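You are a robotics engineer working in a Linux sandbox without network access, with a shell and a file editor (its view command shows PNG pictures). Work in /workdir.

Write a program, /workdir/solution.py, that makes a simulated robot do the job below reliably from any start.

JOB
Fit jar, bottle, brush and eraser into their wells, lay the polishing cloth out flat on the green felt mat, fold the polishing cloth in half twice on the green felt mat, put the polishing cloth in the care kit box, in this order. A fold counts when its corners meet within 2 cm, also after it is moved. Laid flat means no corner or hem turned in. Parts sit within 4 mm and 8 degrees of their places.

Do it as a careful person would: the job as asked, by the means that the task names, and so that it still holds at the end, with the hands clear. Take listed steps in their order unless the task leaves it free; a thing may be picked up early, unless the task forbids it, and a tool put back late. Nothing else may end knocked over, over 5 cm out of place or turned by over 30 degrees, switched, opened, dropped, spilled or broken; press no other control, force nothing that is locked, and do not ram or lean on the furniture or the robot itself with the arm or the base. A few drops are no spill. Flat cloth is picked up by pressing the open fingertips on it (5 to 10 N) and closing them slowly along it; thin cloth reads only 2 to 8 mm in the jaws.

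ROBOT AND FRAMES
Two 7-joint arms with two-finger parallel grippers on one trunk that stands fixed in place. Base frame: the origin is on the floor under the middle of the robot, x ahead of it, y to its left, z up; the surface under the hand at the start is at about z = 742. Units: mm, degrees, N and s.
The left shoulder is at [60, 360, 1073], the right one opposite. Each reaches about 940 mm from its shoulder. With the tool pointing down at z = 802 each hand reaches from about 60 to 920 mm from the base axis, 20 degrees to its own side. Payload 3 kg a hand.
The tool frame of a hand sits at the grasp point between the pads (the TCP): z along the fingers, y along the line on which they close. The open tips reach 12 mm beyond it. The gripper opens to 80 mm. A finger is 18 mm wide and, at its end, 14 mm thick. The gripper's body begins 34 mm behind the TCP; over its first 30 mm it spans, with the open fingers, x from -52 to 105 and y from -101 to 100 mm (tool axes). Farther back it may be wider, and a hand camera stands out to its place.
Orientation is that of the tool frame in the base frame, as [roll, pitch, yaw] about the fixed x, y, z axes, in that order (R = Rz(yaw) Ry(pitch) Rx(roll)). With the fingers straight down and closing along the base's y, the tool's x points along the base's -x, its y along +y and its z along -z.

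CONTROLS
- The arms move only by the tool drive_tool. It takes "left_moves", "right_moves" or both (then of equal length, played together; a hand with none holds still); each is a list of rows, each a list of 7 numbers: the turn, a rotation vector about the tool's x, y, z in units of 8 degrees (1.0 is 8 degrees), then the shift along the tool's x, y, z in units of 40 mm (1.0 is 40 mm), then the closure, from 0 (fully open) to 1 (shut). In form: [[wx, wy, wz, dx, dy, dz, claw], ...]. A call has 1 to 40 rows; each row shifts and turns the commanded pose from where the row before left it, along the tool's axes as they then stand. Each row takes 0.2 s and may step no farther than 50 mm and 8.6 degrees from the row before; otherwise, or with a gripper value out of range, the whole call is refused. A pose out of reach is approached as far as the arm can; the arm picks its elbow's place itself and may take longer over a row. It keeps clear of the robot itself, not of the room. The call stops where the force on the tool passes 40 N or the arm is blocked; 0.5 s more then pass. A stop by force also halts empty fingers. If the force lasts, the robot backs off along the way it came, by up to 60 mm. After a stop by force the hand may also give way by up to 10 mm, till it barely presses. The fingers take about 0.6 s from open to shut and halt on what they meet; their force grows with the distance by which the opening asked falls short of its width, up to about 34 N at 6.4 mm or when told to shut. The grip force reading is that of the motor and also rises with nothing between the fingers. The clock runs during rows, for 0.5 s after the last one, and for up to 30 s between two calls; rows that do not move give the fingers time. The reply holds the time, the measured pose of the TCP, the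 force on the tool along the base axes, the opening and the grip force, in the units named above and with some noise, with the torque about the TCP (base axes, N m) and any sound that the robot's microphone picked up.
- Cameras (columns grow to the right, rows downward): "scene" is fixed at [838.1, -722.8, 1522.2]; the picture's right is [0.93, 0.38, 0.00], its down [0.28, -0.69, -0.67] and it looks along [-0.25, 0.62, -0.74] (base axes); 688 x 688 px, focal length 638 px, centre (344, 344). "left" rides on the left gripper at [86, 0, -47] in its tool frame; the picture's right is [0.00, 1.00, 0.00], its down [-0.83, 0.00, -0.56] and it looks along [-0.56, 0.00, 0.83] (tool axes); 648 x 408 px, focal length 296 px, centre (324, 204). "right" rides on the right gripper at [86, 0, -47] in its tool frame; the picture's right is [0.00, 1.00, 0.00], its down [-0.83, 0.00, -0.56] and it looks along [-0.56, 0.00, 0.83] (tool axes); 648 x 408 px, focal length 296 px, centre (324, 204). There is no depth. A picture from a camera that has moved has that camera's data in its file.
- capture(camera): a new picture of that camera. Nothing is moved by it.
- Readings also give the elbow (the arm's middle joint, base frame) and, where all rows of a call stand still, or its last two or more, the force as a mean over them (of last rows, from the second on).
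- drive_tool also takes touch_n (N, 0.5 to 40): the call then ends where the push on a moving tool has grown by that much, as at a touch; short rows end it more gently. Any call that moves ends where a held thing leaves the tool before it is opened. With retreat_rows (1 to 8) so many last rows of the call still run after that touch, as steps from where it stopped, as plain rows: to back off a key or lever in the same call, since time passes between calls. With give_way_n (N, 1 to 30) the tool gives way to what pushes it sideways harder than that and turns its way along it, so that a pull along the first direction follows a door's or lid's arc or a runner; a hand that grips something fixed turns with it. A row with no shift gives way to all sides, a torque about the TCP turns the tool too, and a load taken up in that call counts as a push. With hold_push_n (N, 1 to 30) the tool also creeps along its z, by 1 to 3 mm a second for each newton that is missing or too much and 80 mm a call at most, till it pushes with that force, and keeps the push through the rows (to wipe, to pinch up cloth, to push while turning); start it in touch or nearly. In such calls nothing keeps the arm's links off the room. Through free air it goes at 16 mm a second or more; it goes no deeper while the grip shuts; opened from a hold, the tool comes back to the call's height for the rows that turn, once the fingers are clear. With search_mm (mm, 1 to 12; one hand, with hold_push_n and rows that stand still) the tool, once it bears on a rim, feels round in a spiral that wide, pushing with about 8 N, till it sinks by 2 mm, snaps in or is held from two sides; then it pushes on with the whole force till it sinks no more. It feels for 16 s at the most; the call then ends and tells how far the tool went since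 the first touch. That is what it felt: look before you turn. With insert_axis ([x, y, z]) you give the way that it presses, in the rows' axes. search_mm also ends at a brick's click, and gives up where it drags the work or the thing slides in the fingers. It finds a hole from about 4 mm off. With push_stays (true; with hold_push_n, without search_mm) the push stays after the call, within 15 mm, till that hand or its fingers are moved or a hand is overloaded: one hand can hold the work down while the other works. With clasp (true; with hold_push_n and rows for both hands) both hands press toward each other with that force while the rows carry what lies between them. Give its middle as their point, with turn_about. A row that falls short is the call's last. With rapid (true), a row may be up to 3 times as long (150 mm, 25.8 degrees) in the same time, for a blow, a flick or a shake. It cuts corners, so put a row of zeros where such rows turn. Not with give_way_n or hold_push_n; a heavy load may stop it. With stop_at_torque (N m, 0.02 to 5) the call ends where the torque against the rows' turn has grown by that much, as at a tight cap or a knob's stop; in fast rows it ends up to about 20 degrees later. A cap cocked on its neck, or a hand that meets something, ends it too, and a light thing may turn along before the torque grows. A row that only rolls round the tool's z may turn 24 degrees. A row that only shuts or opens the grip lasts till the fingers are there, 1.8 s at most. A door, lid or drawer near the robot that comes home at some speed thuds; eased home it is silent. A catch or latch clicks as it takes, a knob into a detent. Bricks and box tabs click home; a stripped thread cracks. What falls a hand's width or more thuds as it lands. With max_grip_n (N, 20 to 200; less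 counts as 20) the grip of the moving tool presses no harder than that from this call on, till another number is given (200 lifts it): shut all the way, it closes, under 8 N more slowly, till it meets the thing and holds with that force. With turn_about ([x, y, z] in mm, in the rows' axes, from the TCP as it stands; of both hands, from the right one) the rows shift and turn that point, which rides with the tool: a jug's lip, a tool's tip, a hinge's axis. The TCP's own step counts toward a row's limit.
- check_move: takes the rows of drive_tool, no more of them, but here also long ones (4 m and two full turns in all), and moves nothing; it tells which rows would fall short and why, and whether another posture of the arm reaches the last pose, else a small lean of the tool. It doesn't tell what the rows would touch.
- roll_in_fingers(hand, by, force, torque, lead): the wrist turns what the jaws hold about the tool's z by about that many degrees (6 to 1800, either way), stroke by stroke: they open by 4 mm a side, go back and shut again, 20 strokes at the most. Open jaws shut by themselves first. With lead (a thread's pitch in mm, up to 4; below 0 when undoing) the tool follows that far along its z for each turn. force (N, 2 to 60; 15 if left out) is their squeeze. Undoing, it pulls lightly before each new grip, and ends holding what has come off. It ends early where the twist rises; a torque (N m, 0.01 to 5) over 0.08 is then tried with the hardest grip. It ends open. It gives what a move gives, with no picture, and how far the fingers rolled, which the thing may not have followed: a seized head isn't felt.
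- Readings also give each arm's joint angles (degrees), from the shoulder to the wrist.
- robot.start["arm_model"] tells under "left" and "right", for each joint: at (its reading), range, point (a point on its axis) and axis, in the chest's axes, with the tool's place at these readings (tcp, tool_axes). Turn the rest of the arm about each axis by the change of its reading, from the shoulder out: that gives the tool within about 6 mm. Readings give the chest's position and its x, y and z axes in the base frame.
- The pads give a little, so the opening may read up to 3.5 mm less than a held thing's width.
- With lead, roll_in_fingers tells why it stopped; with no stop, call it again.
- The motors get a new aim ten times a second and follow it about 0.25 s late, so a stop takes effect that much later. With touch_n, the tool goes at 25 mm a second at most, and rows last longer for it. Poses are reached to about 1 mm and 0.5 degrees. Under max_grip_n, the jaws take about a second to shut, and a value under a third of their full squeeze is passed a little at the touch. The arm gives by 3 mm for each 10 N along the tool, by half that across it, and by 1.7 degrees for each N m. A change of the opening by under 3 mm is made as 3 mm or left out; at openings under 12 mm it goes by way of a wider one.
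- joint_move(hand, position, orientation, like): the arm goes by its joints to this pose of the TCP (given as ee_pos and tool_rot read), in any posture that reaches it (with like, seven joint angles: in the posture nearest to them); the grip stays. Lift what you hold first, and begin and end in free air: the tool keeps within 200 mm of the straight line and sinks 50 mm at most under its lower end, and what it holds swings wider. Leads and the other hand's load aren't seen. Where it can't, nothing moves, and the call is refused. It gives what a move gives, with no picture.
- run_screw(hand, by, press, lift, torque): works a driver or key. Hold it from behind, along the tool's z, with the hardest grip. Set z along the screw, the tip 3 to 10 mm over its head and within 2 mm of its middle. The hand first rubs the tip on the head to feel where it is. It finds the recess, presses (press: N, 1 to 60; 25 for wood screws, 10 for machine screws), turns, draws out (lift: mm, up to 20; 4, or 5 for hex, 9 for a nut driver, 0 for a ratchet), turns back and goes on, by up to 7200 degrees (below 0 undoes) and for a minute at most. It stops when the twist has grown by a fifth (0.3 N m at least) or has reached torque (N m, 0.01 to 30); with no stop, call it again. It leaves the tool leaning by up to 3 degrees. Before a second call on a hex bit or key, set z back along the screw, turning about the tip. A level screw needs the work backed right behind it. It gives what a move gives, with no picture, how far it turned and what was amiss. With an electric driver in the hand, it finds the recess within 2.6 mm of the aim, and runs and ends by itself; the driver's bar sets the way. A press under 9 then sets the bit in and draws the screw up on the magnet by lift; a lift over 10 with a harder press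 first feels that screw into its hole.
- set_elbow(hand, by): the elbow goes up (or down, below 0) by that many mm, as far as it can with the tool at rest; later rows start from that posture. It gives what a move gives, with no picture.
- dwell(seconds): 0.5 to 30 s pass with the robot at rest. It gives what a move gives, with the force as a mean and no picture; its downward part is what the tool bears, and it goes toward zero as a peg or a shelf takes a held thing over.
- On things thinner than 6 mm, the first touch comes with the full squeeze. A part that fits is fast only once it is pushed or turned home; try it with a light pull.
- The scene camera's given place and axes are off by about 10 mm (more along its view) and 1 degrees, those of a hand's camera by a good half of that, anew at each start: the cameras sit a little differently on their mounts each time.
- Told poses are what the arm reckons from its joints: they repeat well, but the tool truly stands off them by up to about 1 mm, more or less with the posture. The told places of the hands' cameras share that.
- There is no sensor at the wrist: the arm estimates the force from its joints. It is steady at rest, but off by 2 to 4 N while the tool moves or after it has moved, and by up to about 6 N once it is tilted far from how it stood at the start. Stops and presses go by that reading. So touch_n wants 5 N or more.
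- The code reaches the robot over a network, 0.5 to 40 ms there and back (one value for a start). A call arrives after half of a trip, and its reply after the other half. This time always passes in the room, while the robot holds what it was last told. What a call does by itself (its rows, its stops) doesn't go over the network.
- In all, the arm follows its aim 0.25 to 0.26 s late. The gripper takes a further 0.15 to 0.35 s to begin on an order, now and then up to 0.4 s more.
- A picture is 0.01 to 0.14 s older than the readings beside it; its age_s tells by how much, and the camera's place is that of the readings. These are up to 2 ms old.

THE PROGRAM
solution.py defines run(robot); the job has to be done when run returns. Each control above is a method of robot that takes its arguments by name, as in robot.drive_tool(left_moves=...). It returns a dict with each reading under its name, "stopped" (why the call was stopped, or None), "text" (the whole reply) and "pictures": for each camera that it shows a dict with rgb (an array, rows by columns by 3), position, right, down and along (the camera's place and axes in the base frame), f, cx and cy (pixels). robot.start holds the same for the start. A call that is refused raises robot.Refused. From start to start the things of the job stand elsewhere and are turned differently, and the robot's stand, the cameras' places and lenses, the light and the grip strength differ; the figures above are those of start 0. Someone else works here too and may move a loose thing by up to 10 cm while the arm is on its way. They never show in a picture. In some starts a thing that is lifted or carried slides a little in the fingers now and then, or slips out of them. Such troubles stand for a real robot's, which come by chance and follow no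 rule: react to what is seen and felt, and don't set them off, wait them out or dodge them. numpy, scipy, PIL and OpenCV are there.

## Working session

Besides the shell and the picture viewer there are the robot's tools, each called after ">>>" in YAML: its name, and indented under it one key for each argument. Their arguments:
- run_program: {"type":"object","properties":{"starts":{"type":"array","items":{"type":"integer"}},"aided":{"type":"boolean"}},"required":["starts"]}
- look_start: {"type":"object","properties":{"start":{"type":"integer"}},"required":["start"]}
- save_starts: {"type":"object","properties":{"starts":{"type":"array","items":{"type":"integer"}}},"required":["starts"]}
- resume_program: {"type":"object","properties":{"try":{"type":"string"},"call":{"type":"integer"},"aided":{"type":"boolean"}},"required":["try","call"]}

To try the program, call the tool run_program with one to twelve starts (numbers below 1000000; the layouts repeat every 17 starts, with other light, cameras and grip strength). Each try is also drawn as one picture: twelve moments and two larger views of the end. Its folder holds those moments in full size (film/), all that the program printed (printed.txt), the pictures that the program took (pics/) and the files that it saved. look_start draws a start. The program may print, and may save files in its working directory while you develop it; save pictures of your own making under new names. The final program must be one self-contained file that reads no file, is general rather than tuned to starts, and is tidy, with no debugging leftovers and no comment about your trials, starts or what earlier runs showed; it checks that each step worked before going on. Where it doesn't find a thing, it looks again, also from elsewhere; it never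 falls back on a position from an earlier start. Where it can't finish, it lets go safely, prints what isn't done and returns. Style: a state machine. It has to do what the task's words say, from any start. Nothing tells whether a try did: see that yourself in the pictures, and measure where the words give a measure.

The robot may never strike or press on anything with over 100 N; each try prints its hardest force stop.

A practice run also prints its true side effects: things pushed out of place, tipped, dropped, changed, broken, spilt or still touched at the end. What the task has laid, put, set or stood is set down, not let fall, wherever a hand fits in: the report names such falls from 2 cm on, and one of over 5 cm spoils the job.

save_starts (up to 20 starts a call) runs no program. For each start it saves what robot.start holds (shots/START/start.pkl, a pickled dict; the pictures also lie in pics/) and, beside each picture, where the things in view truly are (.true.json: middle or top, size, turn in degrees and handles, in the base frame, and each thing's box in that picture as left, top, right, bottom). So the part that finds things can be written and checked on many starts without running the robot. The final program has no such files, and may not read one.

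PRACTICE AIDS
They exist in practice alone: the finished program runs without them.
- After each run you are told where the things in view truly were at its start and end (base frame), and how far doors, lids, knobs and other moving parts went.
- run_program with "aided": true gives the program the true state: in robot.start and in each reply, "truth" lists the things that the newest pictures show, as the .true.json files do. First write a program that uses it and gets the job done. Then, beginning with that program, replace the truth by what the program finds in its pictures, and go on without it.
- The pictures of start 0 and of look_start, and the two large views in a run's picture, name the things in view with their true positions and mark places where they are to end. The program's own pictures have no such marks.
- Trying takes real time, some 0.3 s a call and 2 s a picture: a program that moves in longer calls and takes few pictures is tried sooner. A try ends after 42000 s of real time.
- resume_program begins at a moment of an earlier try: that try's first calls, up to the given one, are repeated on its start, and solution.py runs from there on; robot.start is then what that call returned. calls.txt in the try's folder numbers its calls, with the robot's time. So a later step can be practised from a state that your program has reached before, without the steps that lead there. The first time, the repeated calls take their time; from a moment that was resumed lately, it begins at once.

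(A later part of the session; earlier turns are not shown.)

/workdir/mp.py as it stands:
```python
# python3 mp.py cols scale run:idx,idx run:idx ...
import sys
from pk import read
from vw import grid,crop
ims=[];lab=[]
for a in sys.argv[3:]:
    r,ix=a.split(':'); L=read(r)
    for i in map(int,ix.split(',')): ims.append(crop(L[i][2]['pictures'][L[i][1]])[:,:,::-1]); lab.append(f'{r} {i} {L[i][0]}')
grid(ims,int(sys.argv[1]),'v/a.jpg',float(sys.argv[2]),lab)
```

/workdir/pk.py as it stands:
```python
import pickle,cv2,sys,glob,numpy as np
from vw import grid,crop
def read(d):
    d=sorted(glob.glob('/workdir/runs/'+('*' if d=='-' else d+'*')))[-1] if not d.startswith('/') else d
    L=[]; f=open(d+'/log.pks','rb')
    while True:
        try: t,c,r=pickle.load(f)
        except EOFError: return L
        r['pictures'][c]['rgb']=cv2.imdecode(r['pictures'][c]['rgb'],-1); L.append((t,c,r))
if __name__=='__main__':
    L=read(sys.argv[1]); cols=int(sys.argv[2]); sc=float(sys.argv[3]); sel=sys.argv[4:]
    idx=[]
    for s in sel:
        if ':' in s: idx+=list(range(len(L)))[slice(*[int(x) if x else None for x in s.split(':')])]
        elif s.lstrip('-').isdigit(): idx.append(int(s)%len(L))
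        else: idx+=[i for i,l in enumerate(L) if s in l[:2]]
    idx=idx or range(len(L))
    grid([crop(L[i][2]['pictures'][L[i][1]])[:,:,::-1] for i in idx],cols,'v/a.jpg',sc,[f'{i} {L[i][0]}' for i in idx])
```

```bash
cd /workdir && ls runs | awk -F_ '{print $1}' | uniq -c | tail -32 | tr '\n' ' '; ls runs/080_start110 | head -30; cat at.py; for r in 066 067 068 069 070 071 072 073 074; do grep -h VARIANT runs/${r}_*/printed.txt 2>/dev/null | sort | uniq -c | head -8; done
```

```text
      1 048       1 049       1 050       1 051       4 052       1 053       6 054      12 056       6 057       1 058       1 059       1 060       1 061       1 062       1 063       1 064       1 065       1 066       1 067      12 068      12 069      12 070       1 071       1 072      12 073      12 074       1 075       1 076       1 077       1 078      12 079      12 080 calls.txt
film
film.png
log.pks
pics
printed.txt
snap_0.0_001_survey.pkl
snap_102.5_016_let_go.pkl
snap_105.4_017_choose_part.pkl
snap_105.4_018_take_part.pkl
snap_115.2_019_carry_part.pkl
snap_120.6_020_insert_part.pkl
snap_125.2_021_let_go.pkl
snap_128.1_022_choose_part.pkl
snap_128.1_023_study_cloth.pkl
snap_134.7_024_smooth_cloth.pkl
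snap_146.2_025_study_cloth.pkl
snap_154.8_026_smooth_cloth.pkl
snap_17.8_002_choose_part.pkl
snap_17.8_003_take_part.pkl
snap_170.3_027_study_cloth.pkl
snap_174.9_028_centre_cloth.pkl
snap_186.0_029_study_cloth.pkl
snap_190.2_030_fold_once.pkl
snap_224.5_031_turn_strip.pkl
snap_235.6_032_fold_twice.pkl
snap_252.8_033_fold_twice.pkl
snap_303.5_034_turn_packet.pkl
snap_316.6_035_stow_cloth.pkl
snap_358.4_036_check_all.pkl
# python3 at.py RUN [from_state]: the '@' lines and resting cloth from a state on
import sys,glob,re,numpy as np
def spread(C): return max(round(float(np.linalg.norm(np.subtract(C[i],C[j])))) for i in range(4) for j in range(4))
frm=sys.argv[2] if len(sys.argv)>2 else 'line_up_strip'
for d in sorted(glob.glob('/workdir/runs/'+sys.argv[1]+'*'),key=lambda d:int(d.split('start')[-1])):
    print(d.split('/')[-1],*[l for l in open(d+'/printed.txt').read().split('\n') if 'VARIANT' in l]); st=''; on=False; cur=None
    for l in open(d+'/trace.txt'):
        if l.startswith('=='): st=l.split()[1]; on|=st==frm
        m=re.match(r'\s+truth polishing cloth (\[\[.*\]\])(.*)',l)
        if m: cur=np.array(eval(m[1])),m[2]
        if not on: continue
        f=lambda C:' '.join('%d,%d,%d'%(p[0],p[1],p[2]-742) for p in C)
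        if l.startswith('   @'): print('     ',l.split()[1],f(cur[0]),l[l.find(' o '):].strip().replace(' ',''))
        if '> cloth share' in l: print('  ',st[:8],f(cur[0]),'MAX %d'%spread(cur[0]) if spread(cur[0])<200 else '')
      1 VARIANT 11 20 42 12
      1 VARIANT 11 24 32 12
      1 VARIANT 11 24 52 12
      1 VARIANT 18 20 32 0
      1 VARIANT 18 20 42 12
      1 VARIANT 18 20 52 0
      1 VARIANT 18 24 32 12
      1 VARIANT 18 24 42 0
      1 VARIANT 13 32 57
      1 VARIANT 13 32 76
      1 VARIANT 13 42 57
      1 VARIANT 13 42 76
      1 VARIANT 13 52 57
      1 VARIANT 13 52 76
      1 VARIANT 15 32 57
      1 VARIANT 15 32 76
      1 VARIANT 15 lay 0 iron first
      1 VARIANT 15 lay 0 tap first
      1 VARIANT 15 lay 1 iron first
      1 VARIANT 15 lay 1 tap first
      1 VARIANT 15 lay 2 iron first
      1 VARIANT 15 lay 2 tap first
      1 VARIANT 17 lay 0 iron first
      1 VARIANT 17 lay 0 tap first
      1 VARIANT f1lean 0 f2 0 tap -16 aside 25
      1 VARIANT f1lean 0 f2 0 tap -9 aside 0
      1 VARIANT f1lean 0 f2 1 tap -16 aside 25
      1 VARIANT f1lean 0 f2 1 tap -9 aside 0
      1 VARIANT f1lean 0 f2 2 tap -16 aside 25
      1 VARIANT f1lean 0 f2 2 tap -9 aside 0
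      1 VARIANT f1lean 1 f2 0 tap -16 aside 0
      1 VARIANT f1lean 1 f2 0 tap -9 aside 25
```

```bash
cd /workdir && diff <(sed -n 1,400p old_cloth2.txt) m_cloth.py | head -220
```

```text
9c9,10
< INSET, DEPTH, ASIDE, PIN_N, CARRY_Z = 15, 38, 0, 4, 812
---
> INSETS, DEPTH, ASIDE, PIN_N, CARRY_Z = (18, 36), 38, 0, 8, 812
> INSET, ONTO_MAT, TURN = 15, 7, 0
24a26
>     step: float
28d29
<     trailing: tuple = ()
31c32
< FIRST_FOLD = Fold(0, 8, 1.2, ((0, 800, 0), (0, 830, 0), (-50, 900, 0)),
---
> FIRST_FOLD = Fold(0, 8, 0, 1.2, ((0, 800, 0), (0, 830, 0), (-50, 900, 0)),
33,34c34,35
< SECOND_FOLD = Fold(20, 25, 2.95, ((0, 800, 0), (0, 860, 0), (-45, 898, 4), (-95, 906, 10)),
<                    ((-85, 885, 12), (-25, 877, 24), (35, 855, 38), (85, 832, 47), (135, 811, 50)))
---
> SECOND_FOLD = Fold(20, 12, 2, 2.95, ((0, 800, 0), (0, 860, 0), (-45, 898, 0), (-265, 906, 10)),
>                    ((-255, 885, 12), (-195, 877, 24), (-135, 855, 38), (-85, 832, 47), (-35, 811, 50)))
52a54,57
>     def mat_edge(self):
>         return self.mat((-MAT_SIZE[0] / 2, self.home[1] - self.mat.origin[1], 0))[0]
> 
>     @property
122,125c127,139
<     def pinch(self, poses, force):
<         """Gathers a ridge under the pressed fingertips, then takes the pressure off and shuts them on it."""
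<         pressed = self.bear_down(poses, force)
<         self.work_fingers(lambda gap: pressed, GATHERED_GAP)
---
>     def pinch(self, poses, force, step=0.0):
>         """Gathers a ridge under the pressed fingertips, then takes the pressure off and shuts them on it.
> 
>         step is by how much the nearer fingertip stands lower.
>         """
>         def poses_at(gap, lift):
>             lean = math.degrees(step / (gap + 14))
>             return {hand: touching(pose) + vec(0, 0, lift - step / 2, 0, 0, -lean * heading(pose[3])[1])
>                     for hand, pose in poses.items()}
> 
>         self.bear_down(poses_at(PINCH_GAP, 0), force + step / 2 / MM_PER_N)
>         self.work_fingers(lambda gap: poses_at(gap, -MM_PER_N * force), GATHERED_GAP)
>         self.show("gathered", *poses)
127c141
<             if not self.arms.move({hand: [raised(touching(pose), 2)] for hand, pose in poses.items()}, step=4):
---
>             if not self.arms.move({hand: [pose] for hand, pose in poses_at(GATHERED_GAP, 2).items()}, step=4):
129a144,159
>         self.show("shut", *poses)
> 
>     def clamp(self, poses_at, gap, force):
>         """Pins the cloth with one fingertip and shuts the other against it; poses_at(opening) gives the hands' poses."""
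>         arms = self.arms
> 
>         def pressed(opening):
>             return {hand: raised(touching(pose), -MM_PER_N * force) for hand, pose in poses_at(opening).items()}
> 
>         arms.move({hand: [pose] for hand, pose in poses_at(gap).items()}, step=30, rest=0)
>         hands = self.bear_down(poses_at(gap), force)
>         self.work_fingers(pressed, 17)
>         for _ in range(4):
>             shut = {hand: [pose] for hand, pose in pressed(5).items()}
>             if not arms.move(shut, gaps=dict.fromkeys(hands, 0), rest=4, max_grip_n=200):
>                 break
162c192
<         self.pinch(poses, fold.force)
---
>         self.pinch(poses, fold.force, fold.step)
164d193
<         self.look("left"), self.look("right")
167c196
<             self.look("left"), self.look("right")
---
>             self.show('hanging', 'left')
169,174d197
<             if fold.trailing:
<                 arms.set_gap({"left": 24})
<                 poses["left"] = poses["left"] + vec(*heading(yaw + 90) * 45, 0, 0, 0, 0)
<                 follow(fold.laying[-1:], step=15, rest=0)
<                 self.look("left"), self.look("right")
<                 follow(fold.trailing, step=15, rest=0)
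176c199
<             self.cloth.centre = self.cloth.centre - heading(yaw) * 70
---
>             self.cloth.centre = self.cloth.centre - heading(yaw) * (fold.laying[-1][0] - 60)
250,251c273,274
<         """Turns the once folded cloth a quarter, so that its open side faces left."""
<         self.slide_cloth(vec(*self.cloth.centre, self.cloth.yaw), vec(*self.home, 90))
---
>         """Turns the once folded cloth a quarter, so that its open side faces left and its middle lies on the mat's edge."""
>         self.slide_cloth(vec(*self.cloth.centre, self.cloth.yaw), vec(self.mat_edge + ONTO_MAT, self.home[1], 90))
257,258c280,285
<         inward = heading(bearing(far - near) - 90)
<         if not self.fold(SECOND_FOLD, (near + far) / 2 + INSET * inward, (near + far) / 2 + (INSET + 97) * inward):
---
>         middle, inward = (near + far) / 2, heading(bearing(far - near) - 90)
>         left, right = middle + INSET * inward, middle + (INSET + 97) * inward
>         if max(abs(point[0] - self.mat_edge - ONTO_MAT) for point in (left, right)) > 6:
>             self.slide_cloth(vec(*middle + 75 * inward, bearing(far - near)), vec(self.mat_edge + ONTO_MAT, self.home[1], 0))
>             return self.fold_twice
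>         if not self.fold(SECOND_FOLD, left, right):
267c294
<         self.slide_cloth(vec(*self.cloth.centre, self.cloth.yaw), vec(tray[0], self.box_side + 130, 90))
---
>         self.slide_cloth(vec(*self.cloth.centre, self.cloth.yaw + TURN), vec(tray[0], self.box_side + 130, 90 + TURN))
275c302
<         def at(way, z, lean=4):
---
>         def at(way, z, lean):
278,279c305,308
<         first = at(4 - DEPTH / 2, TRAVEL_Z)
<         self.bring("right", first, DEPTH + 8)
---
>         def open_by(gap):
>             return {"right": at(gap / 2 - DEPTH, MAT_Z + 45, math.degrees(4 / (max(gap, 16) + 14)))}
> 
>         self.bring("right", at_height(open_by(DEPTH + 8)["right"], TRAVEL_Z), DEPTH + 8)
282,291c311,312
<         arms.go("right", at_height(first, 800), rest=0)
<         height = self.bear_down({"right": first}, PIN_N)["right"][2]
<         self.work_fingers(lambda gap: {"right": at(gap / 2 - DEPTH, height)}, 18)
<         arms.go("right", at(6 - DEPTH, 760), step=4)
<         self.shut_on_cloth(["right"])
<         self.look("right")
<         self.thin_pinches += 1
<         if arms.opening("right") < 4.6 and self.thin_pinches < 3:
<             arms.set_gap({"right": 30})
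<             return self.stow_cloth
---
>         self.clamp(open_by, DEPTH + 8, PIN_N)
>         self.show("shut", "right")
296,299c317,320
<         arms.go("right", at(10 - DEPTH, 785), at(30 - DEPTH, CARRY_Z, 20), over_tray(-65, CARRY_Z), step=15)
<         self.look("right")
<         arms.go("right", over_tray(13, CARRY_Z), over_tray(45, 805), over_tray(60, 790), step=15)
<         self.look("right")
---
>         arms.go("right", at(10 - DEPTH, 785, 10), at(30 - DEPTH, CARRY_Z, 20), step=15)
>         self.show("lifted", "right")
>         arms.go("right", over_tray(-65, CARRY_Z), over_tray(13, CARRY_Z), over_tray(45, 805), over_tray(60, 790), step=15)
>         self.show("laid", "right")
```

```bash
cd /workdir && for r in 074 073; do python3 at.py $r fold_twice | cut -c1-120; done; grep -n "== fold_twice" -A40 runs/074_start86/trace.txt | cut -c1-260 | head -70
```

```text
074_start85 VARIANT f1lean 1 f2 0 tap -9 aside 25
   fold_twi 518,94,1 820,92,3 816,97,4 510,103,2 
   fold_twi 651,89,3 656,94,6 644,102,6 643,96,1 MAX 15
   tapped 649,89,3 652,93,6 641,101,6 642,96,1 MAX 15
   stow_clo 548,35,3 544,37,6 536,26,6 542,28,1 MAX 15
   check_al 524,-201,8 516,-219,23 514,-222,30 523,-201,5 MAX 34
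074_start86 VARIANT f1lean 0 f2 1 tap -9 aside 0
   fold_twi 521,97,1 824,91,2 819,93,3 514,103,2 
   fold_twi 668,65,3 669,53,6 662,70,5 665,63,1 MAX 18
   tapped 665,67,3 665,53,6 658,72,5 664,63,1 MAX 20
   stow_clo 544,35,3 557,38,5 538,25,4 547,35,1 MAX 23
   check_al 540,-195,7 552,-194,10 523,-218,5 542,-193,5 MAX 38
074_start87 VARIANT f1lean 1 f2 1 tap -9 aside 25
   fold_twi 520,67,1 821,65,2 817,68,3 513,75,2 
   fold_twi 517,68,1 820,62,2 817,65,3 517,78,4 
   fold_twi 520,73,1 818,65,1 818,65,3 522,83,4 
   fold_twi 520,71,1 816,66,1 817,66,3 520,80,4 
   fold_twi 521,73,1 815,64,1 816,65,3 521,82,4 
   fold_twi 524,77,1 814,59,1 816,60,3 521,84,3 
   fold_twi 526,79,1 818,55,1 821,55,3 520,85,2 
   fold_twi 531,80,1 821,53,1 824,53,3 525,86,2 
   fold_twi 533,83,1 821,50,1 827,50,3 526,90,2 
   fold_twi 543,77,1 807,58,1 823,55,3 526,81,1 
   fold_twi 551,84,1 805,58,1 824,58,2 534,88,1 
   fold_twi 552,81,1 812,53,1 828,55,3 536,88,1 
   fold_twi 554,81,1 815,50,1 820,71,1 537,89,2 
   fold_twi 653,56,3 666,30,5 657,70,4 653,73,1 MAX 45
   tapped 653,57,3 666,30,5 655,70,3 653,73,1 MAX 45
   stow_clo 550,-67,3 576,-54,5 535,-65,3 535,-65,1 MAX 43
   check_al 529,-301,9 550,-292,10 516,-323,25 517,-293,7 MAX 48
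074_start88 VARIANT f1lean 0 f2 2 tap -9 aside 0
   fold_twi 526,99,1 826,89,3 820,93,3 515,103,1 
   fold_twi 664,71,2 669,62,6 658,75,6 654,77,1 MAX 22
   tapped 664,71,2 665,62,6 655,75,6 654,77,1 MAX 19
   stow_clo 545,43,2 555,46,6 542,33,6 542,33,1 MAX 19
   stow_clo 545,51,2 555,55,6 542,39,6 541,41,1 MAX 21
   check_al 541,-182,6 555,-179,10 540,-204,11 539,-193,5 MAX 29
074_start89 VARIANT f1lean 1 f2 2 tap -9 aside 25
   fold_twi 518,67,1 820,68,3 818,70,4 513,76,3 
   fold_twi 656,48,3 658,42,7 651,49,7 653,54,1 MAX 14
   tapped 653,49,3 653,41,6 646,49,7 652,54,1 MAX 14
   stow_clo 545,-61,4 553,-60,7 546,-70,7 541,-63,1 MAX 14
   check_al 538,-282,8 560,-293,12 540,-311,9 536,-277,5 MAX 34
074_start90 VARIANT f1lean 0 f2 0 tap -16 aside 25
   fold_twi 519,96,1 823,90,1 821,93,3 515,104,4 
   fold_twi 652,86,2 655,80,5 652,93,7 642,91,1 MAX 17
   tapped 643,88,2 643,79,5 641,93,7 638,91,1 MAX 14
   stow_clo 550,43,2 558,42,5 543,40,7 546,37,1 MAX 15
   check_al 526,-189,6 535,-188,9 516,-220,29 525,-195,5 MAX 42
074_start91 VARIANT f1lean 1 f2 0 tap -16 aside 0
   fold_twi 515,60,1 819,67,2 820,69,4 516,76,3 
   fold_twi 524,66,1 812,71,2 811,74,3 529,81,3 
   fold_twi 516,51,1 818,66,1 820,68,3 528,67,1 
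   fold_twi 514,47,1 816,70,2 827,69,3 532,70,2 
   fold_twi 514,37,1 820,68,1 833,66,3 533,66,1 
   fold_twi 519,36,1 823,68,1 838,67,3 536,65,1 
   fold_twi 523,37,1 814,71,1 839,69,1 538,65,3 
   fold_twi 527,38,1 816,71,1 843,70,1 542,65,5 
   fold_twi 531,40,1 813,74,1 847,72,1 547,67,4 
   fold_twi 536,35,1 812,78,1 853,75,1 551,65,2 
   fold_twi 545,32,1 813,79,1 855,76,1 558,62,2 
   fold_twi 550,29,1 816,83,1 857,83,1 564,59,3 
   fold_twi 551,26,1 816,85,1 862,86,1 564,55,5 
   fold_twi 557,15,1 821,86,1 864,88,1 568,48,3 
074_start92 VARIANT f1lean 0 f2 1 tap -16 aside 25
   fold_twi 520,71,1 822,68,3 818,70,3 513,76,2 
   fold_twi 664,47,3 663,41,6 662,52,7 652,50,1 MAX 15
   tapped 653,49,3 652,41,5 652,54,7 647,51,1 MAX 13
   stow_clo 553,-56,3 561,-56,5 548,-58,7 551,-62,1 MAX 13
   stow_clo 557,-40,3 566,-40,6 546,-50,4 554,-48,1 MAX 22
   check_al 530,-294,8 540,-293,9 516,-321,5 531,-299,5 MAX 37
074_start93 VARIANT f1lean 1 f2 1 tap -16 aside 0
   fold_twi 567,95,1 870,95,2 868,95,4 562,103,4 
   fold_twi 563,78,1 869,85,2 868,87,3 569,82,2 
   fold_twi 718,67,1 722,68,5 706,72,6 698,65,1 MAX 25
   tapped 713,68,1 714,70,3 698,74,6 695,66,1 MAX 20
   stow_clo 594,49,1 592,50,3 588,32,6 597,31,1 MAX 20
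   stow_clo 590,57,1 588,57,3 585,37,6 593,39,1 MAX 21
   stow_clo 587,65,1 585,65,3 581,43,7 591,47,1 MAX 24
   check_al 597,-176,5 597,-175,9 587,-208,10 596,-193,5 MAX 34
074_start94 VARIANT f1lean 0 f2 2 tap -16 aside 25
   fold_twi 522,70,1 824,67,2 818,70,2 513,75,2 
   fold_twi 662,41,3 664,39,5 654,49,6 650,49,1 MAX 18
   tapped 652,43,3 653,38,5 643,50,6 645,50,1 MAX 16
   stow_clo 548,-103,3 553,-102,5 542,-114,6 543,-111,1 MAX 16
   stow_clo 552,-99,3 558,-98,5 543,-117,6 547,-110,1 MAX 24
   check_al 534,-343,7 540,-341,10 519,-373,5 534,-345,5 MAX 39
074_start95 VARIANT f1lean 1 f2 2 tap -16 aside 0
   fold_twi 519,67,1 822,65,3 818,68,3 513,76,2 
   fold_twi 517,67,1 821,62,2 816,67,3 517,78,4 
   fold_twi 515,68,1 819,60,2 817,61,3 520,79,3 
   fold_twi 514,67,1 818,59,2 817,60,3 523,80,3 
   fold_twi 512,66,1 816,55,2 818,53,3 523,77,3 
   fold_twi 508,58,1 816,54,2 823,51,3 519,68,3 
   fold_twi 503,37,1 810,60,2 819,57,3 517,55,3 
   fold_twi 506,24,1 813,61,1 822,58,3 520,44,2 
   fold_twi 506,13,1 812,60,2 819,57,3 517,31,2 
   fold_twi 509,18,1 815,63,2 818,62,3 517,29,2 
   fold_twi 659,0,1 659,24,2 648,25,3 629,13,1 MAX 33
   tapped 647,1,1 647,22,1 637,24,2 628,13,1 MAX 25
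   stow_clo 565,-2,1 543,-3,1 540,-14,2 552,-23,1 MAX 28
   check_al 545,-230,5 526,-238,5 518,-262,6 536,-249,5 MAX 42
074_start96 VARIANT f1lean 0 f2 0 tap -9 aside 0
   fold_twi 521,96,1 823,94,2 819,96,3 514,103,2 
   fold_twi 656,91,3 664,82,6 656,96,6 646,95,1 MAX 23
   tapped 656,92,3 658,81,5 652,96,6 646,95,1 MAX 19
   stow_clo 549,42,3 560,44,5 544,38,6 545,32,1 MAX 20
   stow_clo 549,55,3 560,58,6 543,46,5 545,46,1 MAX 21
   check_al 538,-185,7 549,-184,10 524,-214,5 536,-194,5 MAX 39
073_start73 VARIANT 15 lay 1 iron first
   fold_twi 520,97,1 822,94,2 818,96,3 513,102,2 
   fold_twi 665,97,3 668,93,6 659,99,6 655,102,1 MAX 17
   ironed 651,88,4 630,89,7 613,102,7 643,93,1 MAX 41
   tapped 649,89,4 630,89,7 612,102,6 643,93,1 MAX 39
   stow_clo 549,50,4 550,30,8 537,12,6 546,44,1 MAX 40
   check_al 553,-171,25 556,-179,15 539,-214,5 548,-171,9 MAX 49
073_start74 VARIANT 15 lay 2 iron first
   fold_twi 520,72,1 823,56,3 820,59,3 515,77,2 
   fold_twi 661,59,4 658,61,6 653,70,6 648,63,1 MAX 14
   ironed 632,47,4 624,41,6 616,51,6 621,53,1 MAX 17
   tapped 626,50,4 619,41,6 611,52,6 616,54,1 MAX 15
   stow_clo 543,-54,4 553,-59,6 544,-70,6 542,-65,1 MAX 16
   check_al 542,-277,8 556,-277,11 545,-294,10 540,-291,5 MAX 22
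073_start75 VARIANT 17 lay 0 iron first
   fold_twi 520,71,1 823,61,3 820,63,3 515,77,2 
   fold_twi 665,67,3 671,63,6 662,71,6 661,74,1 MAX 16
   ironed 661,66,4 636,58,7 621,69,6 658,73,1 MAX 40
   tapped 658,67,4 636,58,7 621,69,6 657,72,1 MAX 37
   stow_clo 545,-50,4 555,-72,7 545,-88,6 540,-51,1 MAX 38
   check_al 547,-278,9 563,-299,11 551,-311,11 549,-271,5 MAX 40
073_start76 VARIANT 17 lay 1 iron first
   fold_twi 569,97,1 873,93,3 872,95,4 565,102,3 
   fold_twi 716,97,3 723,95,6 720,93,7 710,98,1 MAX 14
   ironed 677,85,3 675,77,6 670,79,7 672,86,1 MAX 11
   tapped 672,87,3 670,78,7 666,81,7 670,86,1 MAX 10
   stow_clo 593,37,3 601,36,7 599,31,7 596,35,1 MAX 9
   check_al 589,-196,7 593,-198,12 572,-225,5 591,-193,5 MAX 37
073_start77 VARIANT 17 lay 2 iron first
073_start78 VARIANT 15 lay 0 tap first
   fold_twi 519,70,1 822,67,3 819,69,3 513,75,2 
   fold_twi 666,64,4 670,63,6 667,68,6 659,69,1 MAX 13
   tapped 664,64,4 665,62,5 663,67,6 659,69,1 MAX 10
   ironed 660,60,4 659,50,6 620,80,2 655,65,1 MAX 49
   stow_clo 553,3,4 563,3,6 536,-39,2 549,-2,1 MAX 50
   check_al 557,-221,24 572,-221,28 539,-264,5 551,-221,10 MAX 59
073_start79 VARIANT 15 lay 1 tap first
   fold_twi 529,105,1 829,69,2 824,74,3 521,111,1 
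   fold_twi 694,-67,1 707,-28,3 672,94,2 653,51,5 MAX 162
073_start80 VARIANT 15 lay 2 tap first
   fold_twi 524,71,1 826,59,2 823,61,3 517,74,2 
   fold_twi 659,62,4 660,61,6 652,67,6 649,65,1 MAX 13
   tapped 654,63,4 655,60,6 648,67,6 648,65,1 MAX 10
   ironed 629,64,4 621,52,7 606,64,6 623,66,1 MAX 23
   stow_clo 541,-55,4 554,-61,7 542,-78,6 540,-61,1 MAX 23
   check_al 541,-55,4 554,-61,7 542,-78,6 539,-61,1 MAX 23
073_start81 VARIANT 17 lay 0 tap first
   fold_twi 570,70,1 872,65,3 869,67,4 563,75,1 
   fold_twi 717,71,3 725,65,6 718,71,7 703,73,1 MAX 24
   tapped 716,71,3 722,64,6 716,70,7 703,73,1 MAX 22
   ironed 676,51,3 665,51,7 658,56,7 666,55,1 MAX 19
   stow_clo 593,-7,3 595,-17,7 590,-25,7 593,-17,1 MAX 19
   check_al 598,-221,18 599,-228,17 577,-266,5 594,-230,5 MAX 51
073_start82 VARIANT 17 lay 1 tap first
   fold_twi 520,67,1 823,64,3 818,68,4 513,74,1 
073_start83 VARIANT 17 lay 2 tap first
   fold_twi 521,101,1 823,95,2 818,98,3 513,105,3 
   fold_twi 651,87,3 659,93,5 649,100,6 642,76,1 MAX 25
   tapped 650,87,3 656,92,5 649,99,6 641,76,1 MAX 25
   ironed 621,63,3 627,60,5 621,68,6 614,58,1 MAX 14
   stow_clo 548,43,3 549,49,5 542,41,6 555,37,1 MAX 14
   check_al 539,-201,7 539,-201,9 534,-209,10 546,-204,5 MAX 14
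073_start84 VARIANT 15 lay 0 iron first
   fold_twi 518,71,1 823,68,2 818,69,3 513,76,2 
   fold_twi 664,68,3 669,64,6 662,70,6 654,70,1 MAX 17
   ironed 646,69,4 638,50,7 618,66,7 637,71,1 MAX 28
   tapped 642,71,4 636,50,7 617,66,7 636,72,1 MAX 26
   stow_clo 537,-54,4 558,-57,7 544,-79,7 537,-60,1 MAX 26
   check_al 539,-284,8 570,-294,10 555,-308,9 545,-273,5 MAX 37
423:== fold_twice  (after call 205)
424-#206 t=273.5 real 3 n=4   | r [668.3, 26.7, 890.3] [-179.9, 0.1, -90.1] F[0.6, -0.3, -0.9] o79.5 g0
425-#207 t=276.2 real 7 n=11   | r [591.0, 19.9, 1029.7] [179.9, -10.1, -162.4] F[0.7, 0.1, -1.5] o79.5 g0
426-#208 pic 51 right fold_twice
427-     truth polishing cloth [[521, 97, 743], [824, 91, 744], [819, 93, 745], [514, 103, 744]] 0.51 762.0
428-     truth care kit box [616, -271, 746]
429-     truth care kit box [655, -271, 755]
430-   > cloth share 0.531 yaw -2.5 [670.  26.] [[515, 104], [514, -48], [829, -60], [825, 92]] [152, 315, 152, 310, 354, 341] TRUE ([303, 5, 305, 9, 298, 310], (0.51, 762.0))
431-#209 t=277.0 real 2 n=1   | l [431.0, 419.8, 1001.0] [-179.9, -0.2, 179.9] F[-0.8, 0.5, -0.1] o79.5 g0 | r [591.0, 19.9, 1029.6] [179.9, -10.1, -162.3] F[0.7, 0.1, -1.6] o79.5 g0
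432-#210 t=280.1 real 7 n=13   | l [671.4, 132.7, 889.2] [-179.0, 19.9, 87.7] F[1.4, -0.3, -1.9] o56.6 g0 | r [664.2, -65.1, 890.4] [179.4, 19.7, -92.4] F[1.2, -0.3, 0.2] o56.6 g0
433-#211 pic 52 left fold_twice
434-     truth care kit box [616, -271, 746]
435-     truth care kit box [655, -271, 755]
436-#212 pic 53 right fold_twice
437-     truth care kit box [616, -271, 746]
438-     truth care kit box [655, -271, 755]
439-#213 t=281.7 real 4 n=5   | l [669.0, 83.4, 785.8] [-179.0, 19.9, 87.9] F[1.1, 0.5, -0.5] o56.6 g0 | r [666.4, -15.0, 787.1] [179.4, 19.7, -92.5] F[-0.2, -0.1, 0.8] o56.6 g0
440-#214 t=282.6 real 5 n=2   | l [669.7, 83.3, 760.5] [-179.1, 19.9, 87.8] F[0.1, 1.2, -0.4] o56.6 g0 | r [666.4, -14.6, 761.9] [179.4, 19.7, -92.4] F[0.6, -0.4, 1.2] o56.6 g0
441-#215 t=284.5 real 23 n=7   | l [670.0, 83.6, 758.7] [-179.9, 19.8, 87.6] F[-8.3, 2.4, 27.3] o56.2 g0 | r [666.7, -14.6, 758.6] [-179.9, 19.8, -92.3] F[-6.8, -2.4, 27.0] o56.2 g0
442-#216 t=287.6 real 35 n=7 {'max_grip_n': 200}  | l [672.8, 83.3, 758.8] [-179.9, 19.7, 87.9] F[-1.9, 2.7, 26.6] o21.1 g3 | r [669.0, -14.1, 758.7] [-179.9, 19.9, -92.1] F[0.0, 0.8, 22.7] o21.1 g5
443-#217 t=290.0 real 25 n=5   | l [668.9, 84.3, 759.8] [-179.2, 19.9, 88.0] F[0.2, 0.5, 0.9] o21.1 g0 | r [666.0, -15.9, 761.0] [179.1, 20.1, -92.4] F[0.9, 1.3, -0.7] o21.1 g0
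444-#218 t=292.4 real 27 n=1 {'max_grip_n': 20}  | l [668.8, 84.4, 759.9] [-179.3, 20.0, 88.0] F[-0.3, -1.8, 0.1] o3.3 g19 | r [666.6, -14.9, 762.1] [179.3, 20.1, -92.5] F[-0.1, 1.4, 3.6] o3.7 g20
445-#219 pic 54 left fold_twice
446-     truth polishing cloth [[538, 93, 743], [804, 94, 744], [797, 97, 745], [537, 88, 745]] 0.43 773.0
447-     truth care kit box [616, -271, 746]
448-     truth care kit box [655, -271, 755]
449-#220 pic 55 right fold_twice
450-     truth care kit box [616, -271, 746]
451-     truth care kit box [655, -271, 755]
452-#221 t=295.7 real 43 n=14   | l [794.2, 78.8, 904.9] [170.3, 19.8, 87.7] F[-0.3, -3.0, -0.8] o3.3 g19 | r [790.0, -21.0, 906.4] [-170.2, 20.0, -92.5] F[-1.2, 3.3, 1.3] o3.7 g20
453-#222 pic 56 left fold_twice
454-     truth polishing cloth [[804, 85, 756], [825, 77, 758], [834, 87, 769], [792, 82, 755]] 0.12 917.0
455-     truth care kit box [616, -271, 746]
456-     truth care kit box [655, -271, 755]
457-#223 pic 57 right fold_twice
458-     truth polishing cloth [[806, 84, 757], [825, 77, 759], [833, 87, 768], [795, 82, 755]] 0.11 917.0
459-     truth care kit box [616, -271, 746]
460-     truth care kit box [655, -271, 755]
461-#224 t=301.7 real 95 n=19   | l [583.4, 86.8, 818.5] [131.1, 20.0, 87.6] F[0.3, -3.3, 2.3] o3.0 g18 | r [580.8, -10.3, 821.1] [-130.9, 20.2, -92.2] F[3.9, 5.1, 2.6] o3.7 g19
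462-#225 t=303.2 real 17 n=1   | l [583.5, 86.7, 818.2] [131.1, 20.1, 87.4] F[-0.3, 1.3, 1.6] o24.1 g0
463-#226 t=304.3 real 13 n=3   | l [585.3, 132.3, 819.3] [131.1, 20.2, 87.9] F[-0.8, -0.4, 0.6] o24.1 g0 | r [581.0, -11.4, 820.7] [-131.1, 20.0, -92.5] F[3.1, 1.3, 2.4] o3.7 g19
```

```bash
cd /workdir && cat m_motion.py && sed -n 1,60p m_job.py
```

```text
# ---------------------------------------------------------------------------
# Poses and motion
#
# A pose is [x, y, z, yaw, pitch, roll]. All zero angles: fingers down, closing
# along the base's y, camera on the robot's side. Pitch swings the fingertips
# away from the camera, roll swings them to the left.
# ---------------------------------------------------------------------------

HANDS = ("left", "right")
FINGERS_DOWN = np.diag([-1.0, 1.0, -1.0])
FULL_OPENING = 80.0
TIP_LENGTH = 12.0
TRAVEL_Z = 890.0
UP = np.array([0.0, 0.0, 1.0])


def vec(*values):
    return np.array(values, float)


PARK = {"left": vec(430, 420, 1000, 0, 0, 0), "right": vec(430, -440, 1000, 0, 0, 0)}


def unit(v):
    return v / (np.linalg.norm(v, axis=-1, keepdims=True) + 1e-9)


def heading(degrees):
    return vec(math.cos(math.radians(degrees)), math.sin(math.radians(degrees)))


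def bearing(v):
    return math.degrees(math.atan2(v[1], v[0]))


def wrap(degrees, period=360.0):
    return (degrees + period / 2) % period - period / 2


def turned(yaw, pitch=0.0, roll=0.0):
    return Rotation.from_euler("ZYX", [yaw, -pitch, roll], degrees=True).as_matrix()


def tool_axes(pose):
    return turned(*pose[3:]) @ FINGERS_DOWN


def pose_from(position, axes, near_yaw):
    yaw, pitch, roll = Rotation.from_matrix(axes @ FINGERS_DOWN).as_euler("ZYX", degrees=True)
    return vec(*position, near_yaw + wrap(yaw - near_yaw), -pitch, roll)


def raised(pose, by):
    return pose + vec(0, 0, by, 0, 0, 0)


def at_height(pose, z):
    return raised(pose, z - pose[2])


class Arms:
    """Drives both arms through base-frame poses and keeps their last readings."""

    def __init__(self, robot):
        self.robot = robot
        self.reading = robot.start
        self.aim = {hand: np.zeros(6) for hand in HANDS}
        self.aim = {hand: self.pose(hand) for hand in HANDS}
        self.gap = {hand: self.opening(hand) for hand in HANDS}

    def pose(self, hand):
        axes = Rotation.from_euler("xyz", self.reading[hand + "_tool_rot"], degrees=True).as_matrix()
        return pose_from(self.reading[hand + "_ee_pos"], axes, self.aim[hand][3])

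    def opening(self, hand):
        return self.reading[hand + "_opening"]

    def force(self, hand):
        return np.array(self.reading[hand + "_force"], float)

    def rows(self, start, poses, gaps):
        rows = []
        for pose, gap in zip(poses, gaps):
            axes = tool_axes(start)
            turn = Rotation.from_matrix(axes.T @ tool_axes(pose)).as_rotvec(degrees=True) / 8
            shift = axes.T @ (pose[:3] - start[:3]) / 40
            rows.append([*turn.tolist(), *shift.tolist(), float(np.clip(1 - gap / FULL_OPENING, 0, 1))])
            start = pose
        return rows

    def play(self, paths, gaps=None, **options):
        """Runs one pose a row for each hand in paths. Returns why it stopped, or None."""
        count = len(next(iter(paths.values())))
        gaps = {hand: np.broadcast_to((gaps or {}).get(hand, self.gap[hand]), count) for hand in paths}
        for first in range(0, count, 40):
            part = slice(first, first + 40)
            moves = {hand + "_moves": self.rows(self.aim[hand], paths[hand][part], gaps[hand][part])
                     for hand in paths}
            self.reading = self.robot.drive_tool(**moves, **options)
            stopped = self.reading["stopped"] or ("out of reach" in self.reading["text"] and "out of reach")
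            for hand in paths:
                self.aim[hand] = np.array(paths[hand][part][-1], float)
                self.gap[hand] = float(gaps[hand][part][-1])
                if stopped or "hold_push_n" in options:
                    self.aim[hand] = self.pose(hand)
                    self.aim[hand][2] -= 0.3 * max(0.0, self.force(hand)[2])
            if stopped:
                return stopped
        return None

    def move(self, routes, step=45.0, turn=8.0, rest=1, gaps=None, **options):
        """Moves hands along straight legs, in step with each other; routes holds each hand's waypoints."""
        routes = {hand: np.vstack([self.aim[hand], route]) for hand, route in routes.items()}
        paths = {hand: [] for hand in routes}
        for leg in range(len(next(iter(routes.values()))) - 1):
            changes = [route[leg + 1] - route[leg] for route in routes.values()]
            count = max(max(np.linalg.norm(c[:3]) / step, np.linalg.norm(c[3:]) / turn) for c in changes)
            count = math.ceil(count - 1e-6)
            for hand, route in routes.items():
                paths[hand] += list(np.linspace(route[leg], route[leg + 1], count + 1)[1:])
        for hand, path in paths.items():
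            path += [routes[hand][-1]] * (rest if path else max(rest, 1))
        return self.play(paths, gaps, **options)

    def go(self, hand, *waypoints, gap=None, **options):
        return self.move({hand: waypoints}, gaps=None if gap is None else {hand: gap}, **options)

    def travel(self, targets, gaps=None, height=TRAVEL_Z):
        """Brings empty hands to their targets: up, across and down."""
        self.move({hand: [at_height(self.aim[hand], max(self.aim[hand][2], height))] for hand in targets}, step=35)
        for hand in targets:
            self.aim[hand] = self.pose(hand)
        above = {hand: [at_height(pose, max(pose[2], height))] for hand, pose in targets.items()}
        if self.move(above, gaps=gaps) and self.move(above, gaps=gaps):
            for hand, (pose,) in above.items():
                if np.linalg.norm(self.pose(hand) - pose) > 25:
                    self.unwind(hand)
            self.move(above, gaps=gaps)
        if any(pose[2] < height for pose in targets.values()):
            self.move({hand: [pose] for hand, pose in targets.items()}, step=35)

    def unwind(self, hand):
        """Takes an arm that has run into its joints' ends back to the posture it began in."""
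        self.go(hand, at_height(self.aim[hand], PARK[hand][2]))
        self.reading = self.robot.joint_move(hand=hand, position=PARK[hand][:3].tolist(), orientation=[180, 0, 180],
                                             like=self.robot.start[hand + "_joint angles"])
        self.aim[hand] = PARK[hand].copy()

    def set_gap(self, gaps, rows=1, **options):
        """Opens or shuts fingers evenly over so many rows, with the tools at rest."""
        ramps = {hand: np.linspace(min(self.opening(hand), FULL_OPENING), gap, rows + 1)[1:]
                 for hand, gap in gaps.items()}
        return self.play({hand: [self.aim[hand]] * rows for hand in gaps}, ramps, **options)

    def home_in(self, hand, pose, point=(0, 0, 0), tolerance=0.4, tries=5):
        """Corrects the aim until a point (tool frame) of the measured pose is over its place at pose."""
        wanted = pose[:3] + tool_axes(pose) @ point
        for _ in range(tries):
            now = self.pose(hand)
            miss = vec(*(wanted - now[:3] - tool_axes(now) @ point), *(pose[3:] - now[3:]))
            if np.linalg.norm(miss[:2]) < tolerance and abs(miss[3]) < 0.4:
                break
            self.go(hand, self.aim[hand] + miss * vec(0.8, 0.8, 0.5, 0.8, 0.3, 0.3), rest=1)
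        return np.linalg.norm(miss[:2])


SHOULDERS = {"left": vec(60, 360, 1073), "right": vec(60, -360, 1073)}
WRIST_REACH = 706.0
YAW_RANGE = {"left": (-195.0, 105.0), "right": (-105.0, 195.0)}


def reach_margin(hand, pose):
    """How far (mm) the wrist is from full stretch; negative too where the last joint runs out."""
    along = tool_axes(pose)[:, 2]
    outward = pose[:3] - 207 * along - SHOULDERS[hand]
    wrist = outward - 88 * unit(outward - along * (outward @ along))
    low, high = YAW_RANGE[hand]
    twist = pose[3] - bearing(outward)
    return min(WRIST_REACH - np.linalg.norm(wrist), 2 * (twist - low), 2 * (high - twist))


# ---------------------------------------------------------------------------
# The job
# ---------------------------------------------------------------------------

OTHER = {"left": "right", "right": "left"}
SURE = 0.55
PART_GRIP_N = 30


class GiveUp(Exception):
    """The job can't go on."""


@dataclass
class Hold:
    """A part in a hand: grip is the tool's frame in the part's, goal is where the part is going."""
    hand: str
    part: Part
    grip: Frame
    goal: Frame
    into_well: bool
    may_lean: bool = False
    release: np.ndarray = None
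    first_look: Frame = None
    misses: int = 0


class Workplace:
    """The robot with what it knows about the table."""

    def __init__(self, robot):
        self.robot = robot
        self.arms = Arms(robot)
        self.cameras = {hand: Camera() for hand in HANDS}
        self.mat = self.box = None
        self.places = {}
        self.hints = {}
        self.seated = []

    def view(self, hand, picture):
        return View(self.cameras[hand], picture, Frame.of_tool(self.arms.pose(hand)), self.arms.opening(hand))

    def look(self, hand):
        return self.view(hand, self.robot.capture(camera=hand)["pictures"][hand])

    def bring(self, hand, pose, gap=FULL_OPENING, height=TRAVEL_Z):
        """Moves one empty hand to pose, with the other one out of its way."""
        other = OTHER[hand]
        if np.linalg.norm(self.arms.aim[other][:3] - PARK[other][:3]) > 10:
            self.arms.travel({other: PARK[other]}, {other: FULL_OPENING})
        self.arms.travel({hand: pose}, {hand: gap}, height)

    def look_at(self, target, height=1000, turn=0, pitches=STEEP):
        """A picture of target by the hand nearer to it, turned so far from pointing straight at it."""
        hand = "right" if target[1] < 40 else "left"
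        yaw = bearing(target[:2] - SHOULDERS[hand][:2]) / 2 + (turn if hand == "right" else -turn)
        self.bring(hand, look_pose(hand, target[:2], height, yaw, pitches))
        return self.look(hand)

    def obstacles(self, but=None):
```

```bash
cd /workdir && for s in 90 92 94 96; do grep -n "pic .* \(fold_twice\|stow_cloth\|tapped\|tap\)" runs/074_start$s/trace.txt | awk '{printf "%s:%s:%s ", $3,$4,$5}'; echo; grep "> cloth share" runs/074_start$s/trace.txt | tail -3 | cut -c1-200; done; cat mz.py
```

```text
70:right:fold_twice 71:left:fold_twice 72:right:fold_twice 73:left:fold_twice 74:right:fold_twice 75:left:fold_twice 76:right:fold_twice 77:right:fold_twice 79:right:tapped 81:right:stow_cloth 82:right:stow_cloth 83:right:stow_cloth 84:right:stow_cloth 85:right:stow_cloth 
   > cloth share 0.279 yaw -0.8 [567.  21.] [[491, 110], [488, -48], [651, -61], [644, 95]] [158, 164, 156, 154, 234, 212] TRUE ([9, 14, 7, 6, 7, 14], (0.27, 767.0))
   > cloth share 0.288 yaw -1.2 [619. -37.] [[545, 41], [531, -114], [692, -117], [704, 44]] [156, 161, 161, 159, 216, 234] TRUE ([9, 15, 7, 7, 9, 14], (0.27, 766.0))
   > cloth share 0.294 yaw 3.9 [ 600. -264.] [[525, -190], [526, -354], [681, -333], [675, -169]] [164, 156, 164, 151, 212, 238] TRUE ([10, 42, 36, 6, 40, 13], (0.29, 772.0))
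52:right:fold_twice 53:left:fold_twice 54:right:fold_twice 55:left:fold_twice 56:right:fold_twice 57:left:fold_twice 58:right:fold_twice 59:left:fold_twice 60:right:fold_twice 61:right:fold_twice 63:right:tapped 65:right:stow_cloth 66:right:stow_cloth 67:right:stow_cloth 68:right:stow_cloth 69:right:stow_cloth 70:right:stow_cloth 71:right:stow_cloth 72:right:stow_cloth 
   > cloth share 0.288 yaw -1.3 [ 620. -137.] [[548, -56], [531, -215], [690, -216], [709, -60]] [160, 159, 157, 161, 214, 236] TRUE ([8, 13, 8, 7, 7, 12], (0.27, 775.0))
   > cloth share 0.284 yaw -5.2 [ 618. -125.] [[545, -49], [529, -200], [684, -205], [707, -49]] [152, 155, 158, 162, 209, 233] TRUE ([9, 22, 9, 9, 15, 15], (0.28, 776.0))
   > cloth share 0.286 yaw 6.7 [ 605. -367.] [[530, -293], [533, -455], [689, -427], [677, -275]] [162, 158, 152, 148, 208, 231] TRUE ([10, 37, 27, 6, 31, 12], (0.28, 777.0))
45:right:fold_twice 46:left:fold_twice 47:right:fold_twice 48:left:fold_twice 49:right:fold_twice 50:left:fold_twice 51:right:fold_twice 52:left:fold_twice 53:right:fold_twice 54:right:fold_twice 56:right:tapped 58:right:stow_cloth 59:right:stow_cloth 60:right:stow_cloth 61:right:stow_cloth 62:right:stow_cloth 63:right:stow_cloth 64:right:stow_cloth 65:right:stow_cloth 
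   > cloth share 0.291 yaw -2.3 [ 617. -185.] [[549, -102], [531, -265], [692, -257], [704, -108]] [164, 161, 149, 155, 211, 234] TRUE ([5, 16, 6, 10, 13, 14], (0.28, 771.0))
   > cloth share 0.279 yaw -4.1 [ 619. -182.] [[553, -98], [533, -256], [686, -260], [703, -107]] [159, 153, 154, 150, 210, 226] TRUE ([6, 24, 9, 12, 20, 17], (0.27, 773.0))
   > cloth share 0.281 yaw 1.8 [ 603. -423.] [[534, -342], [526, -508], [682, -493], [677, -341]] [166, 157, 152, 143, 211, 225] TRUE ([7, 39, 32, 3, 34, 9], (0.28, 777.0))
51:right:fold_twice 52:left:fold_twice 53:right:fold_twice 54:left:fold_twice 55:right:fold_twice 56:left:fold_twice 57:right:fold_twice 58:right:fold_twice 60:right:tapped 62:right:stow_cloth 63:right:stow_cloth 64:right:stow_cloth 65:right:stow_cloth 66:right:stow_cloth 67:right:stow_cloth 68:right:stow_cloth 69:right:stow_cloth 
   > cloth share 0.286 yaw -1.4 [617. -38.] [[545, 40], [528, -117], [685, -120], [704, 41]] [158, 157, 162, 159, 213, 237] TRUE ([11, 17, 8, 11, 7, 20], (0.28, 771.0))
   > cloth share 0.285 yaw -2.3 [616. -26.] [[549, 55], [528, -106], [685, -107], [702, 52]] [162, 157, 160, 153, 212, 235] TRUE ([12, 21, 4, 10, 11, 20], (0.28, 767.0))
   > cloth share 0.288 yaw 2.2 [ 610. -265.] [[538, -185], [532, -349], [689, -336], [686, -178]] [164, 158, 158, 148, 214, 230] TRUE ([11, 39, 23, 9, 32, 17], (0.29, 770.0))
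# python3 mz.py cols scale x0 y0 x1 y1 run:idx,idx ...
import sys
from pk import read
from vw import grid
x0,y0,x1,y1=map(int,sys.argv[3:7]); ims=[];lab=[]
for a in sys.argv[7:]:
    r,ix=a.split(':'); L=read(r)
    for i in map(int,ix.split(',')): ims.append(L[i][2]['pictures'][L[i][1]]['rgb'][y0:y1,x0:x1,::-1]); lab.append(f'{r} {i}{L[i][1][0]}')
grid(ims,int(sys.argv[1]),'v/a.jpg',float(sys.argv[2]),lab)
```

```bash
cd /workdir && python3 mp.py 3 1.0 074_start90:74,77,81,82,83,84 074_start96:53,54,58,62,63,64
```

```text
(no output)
```

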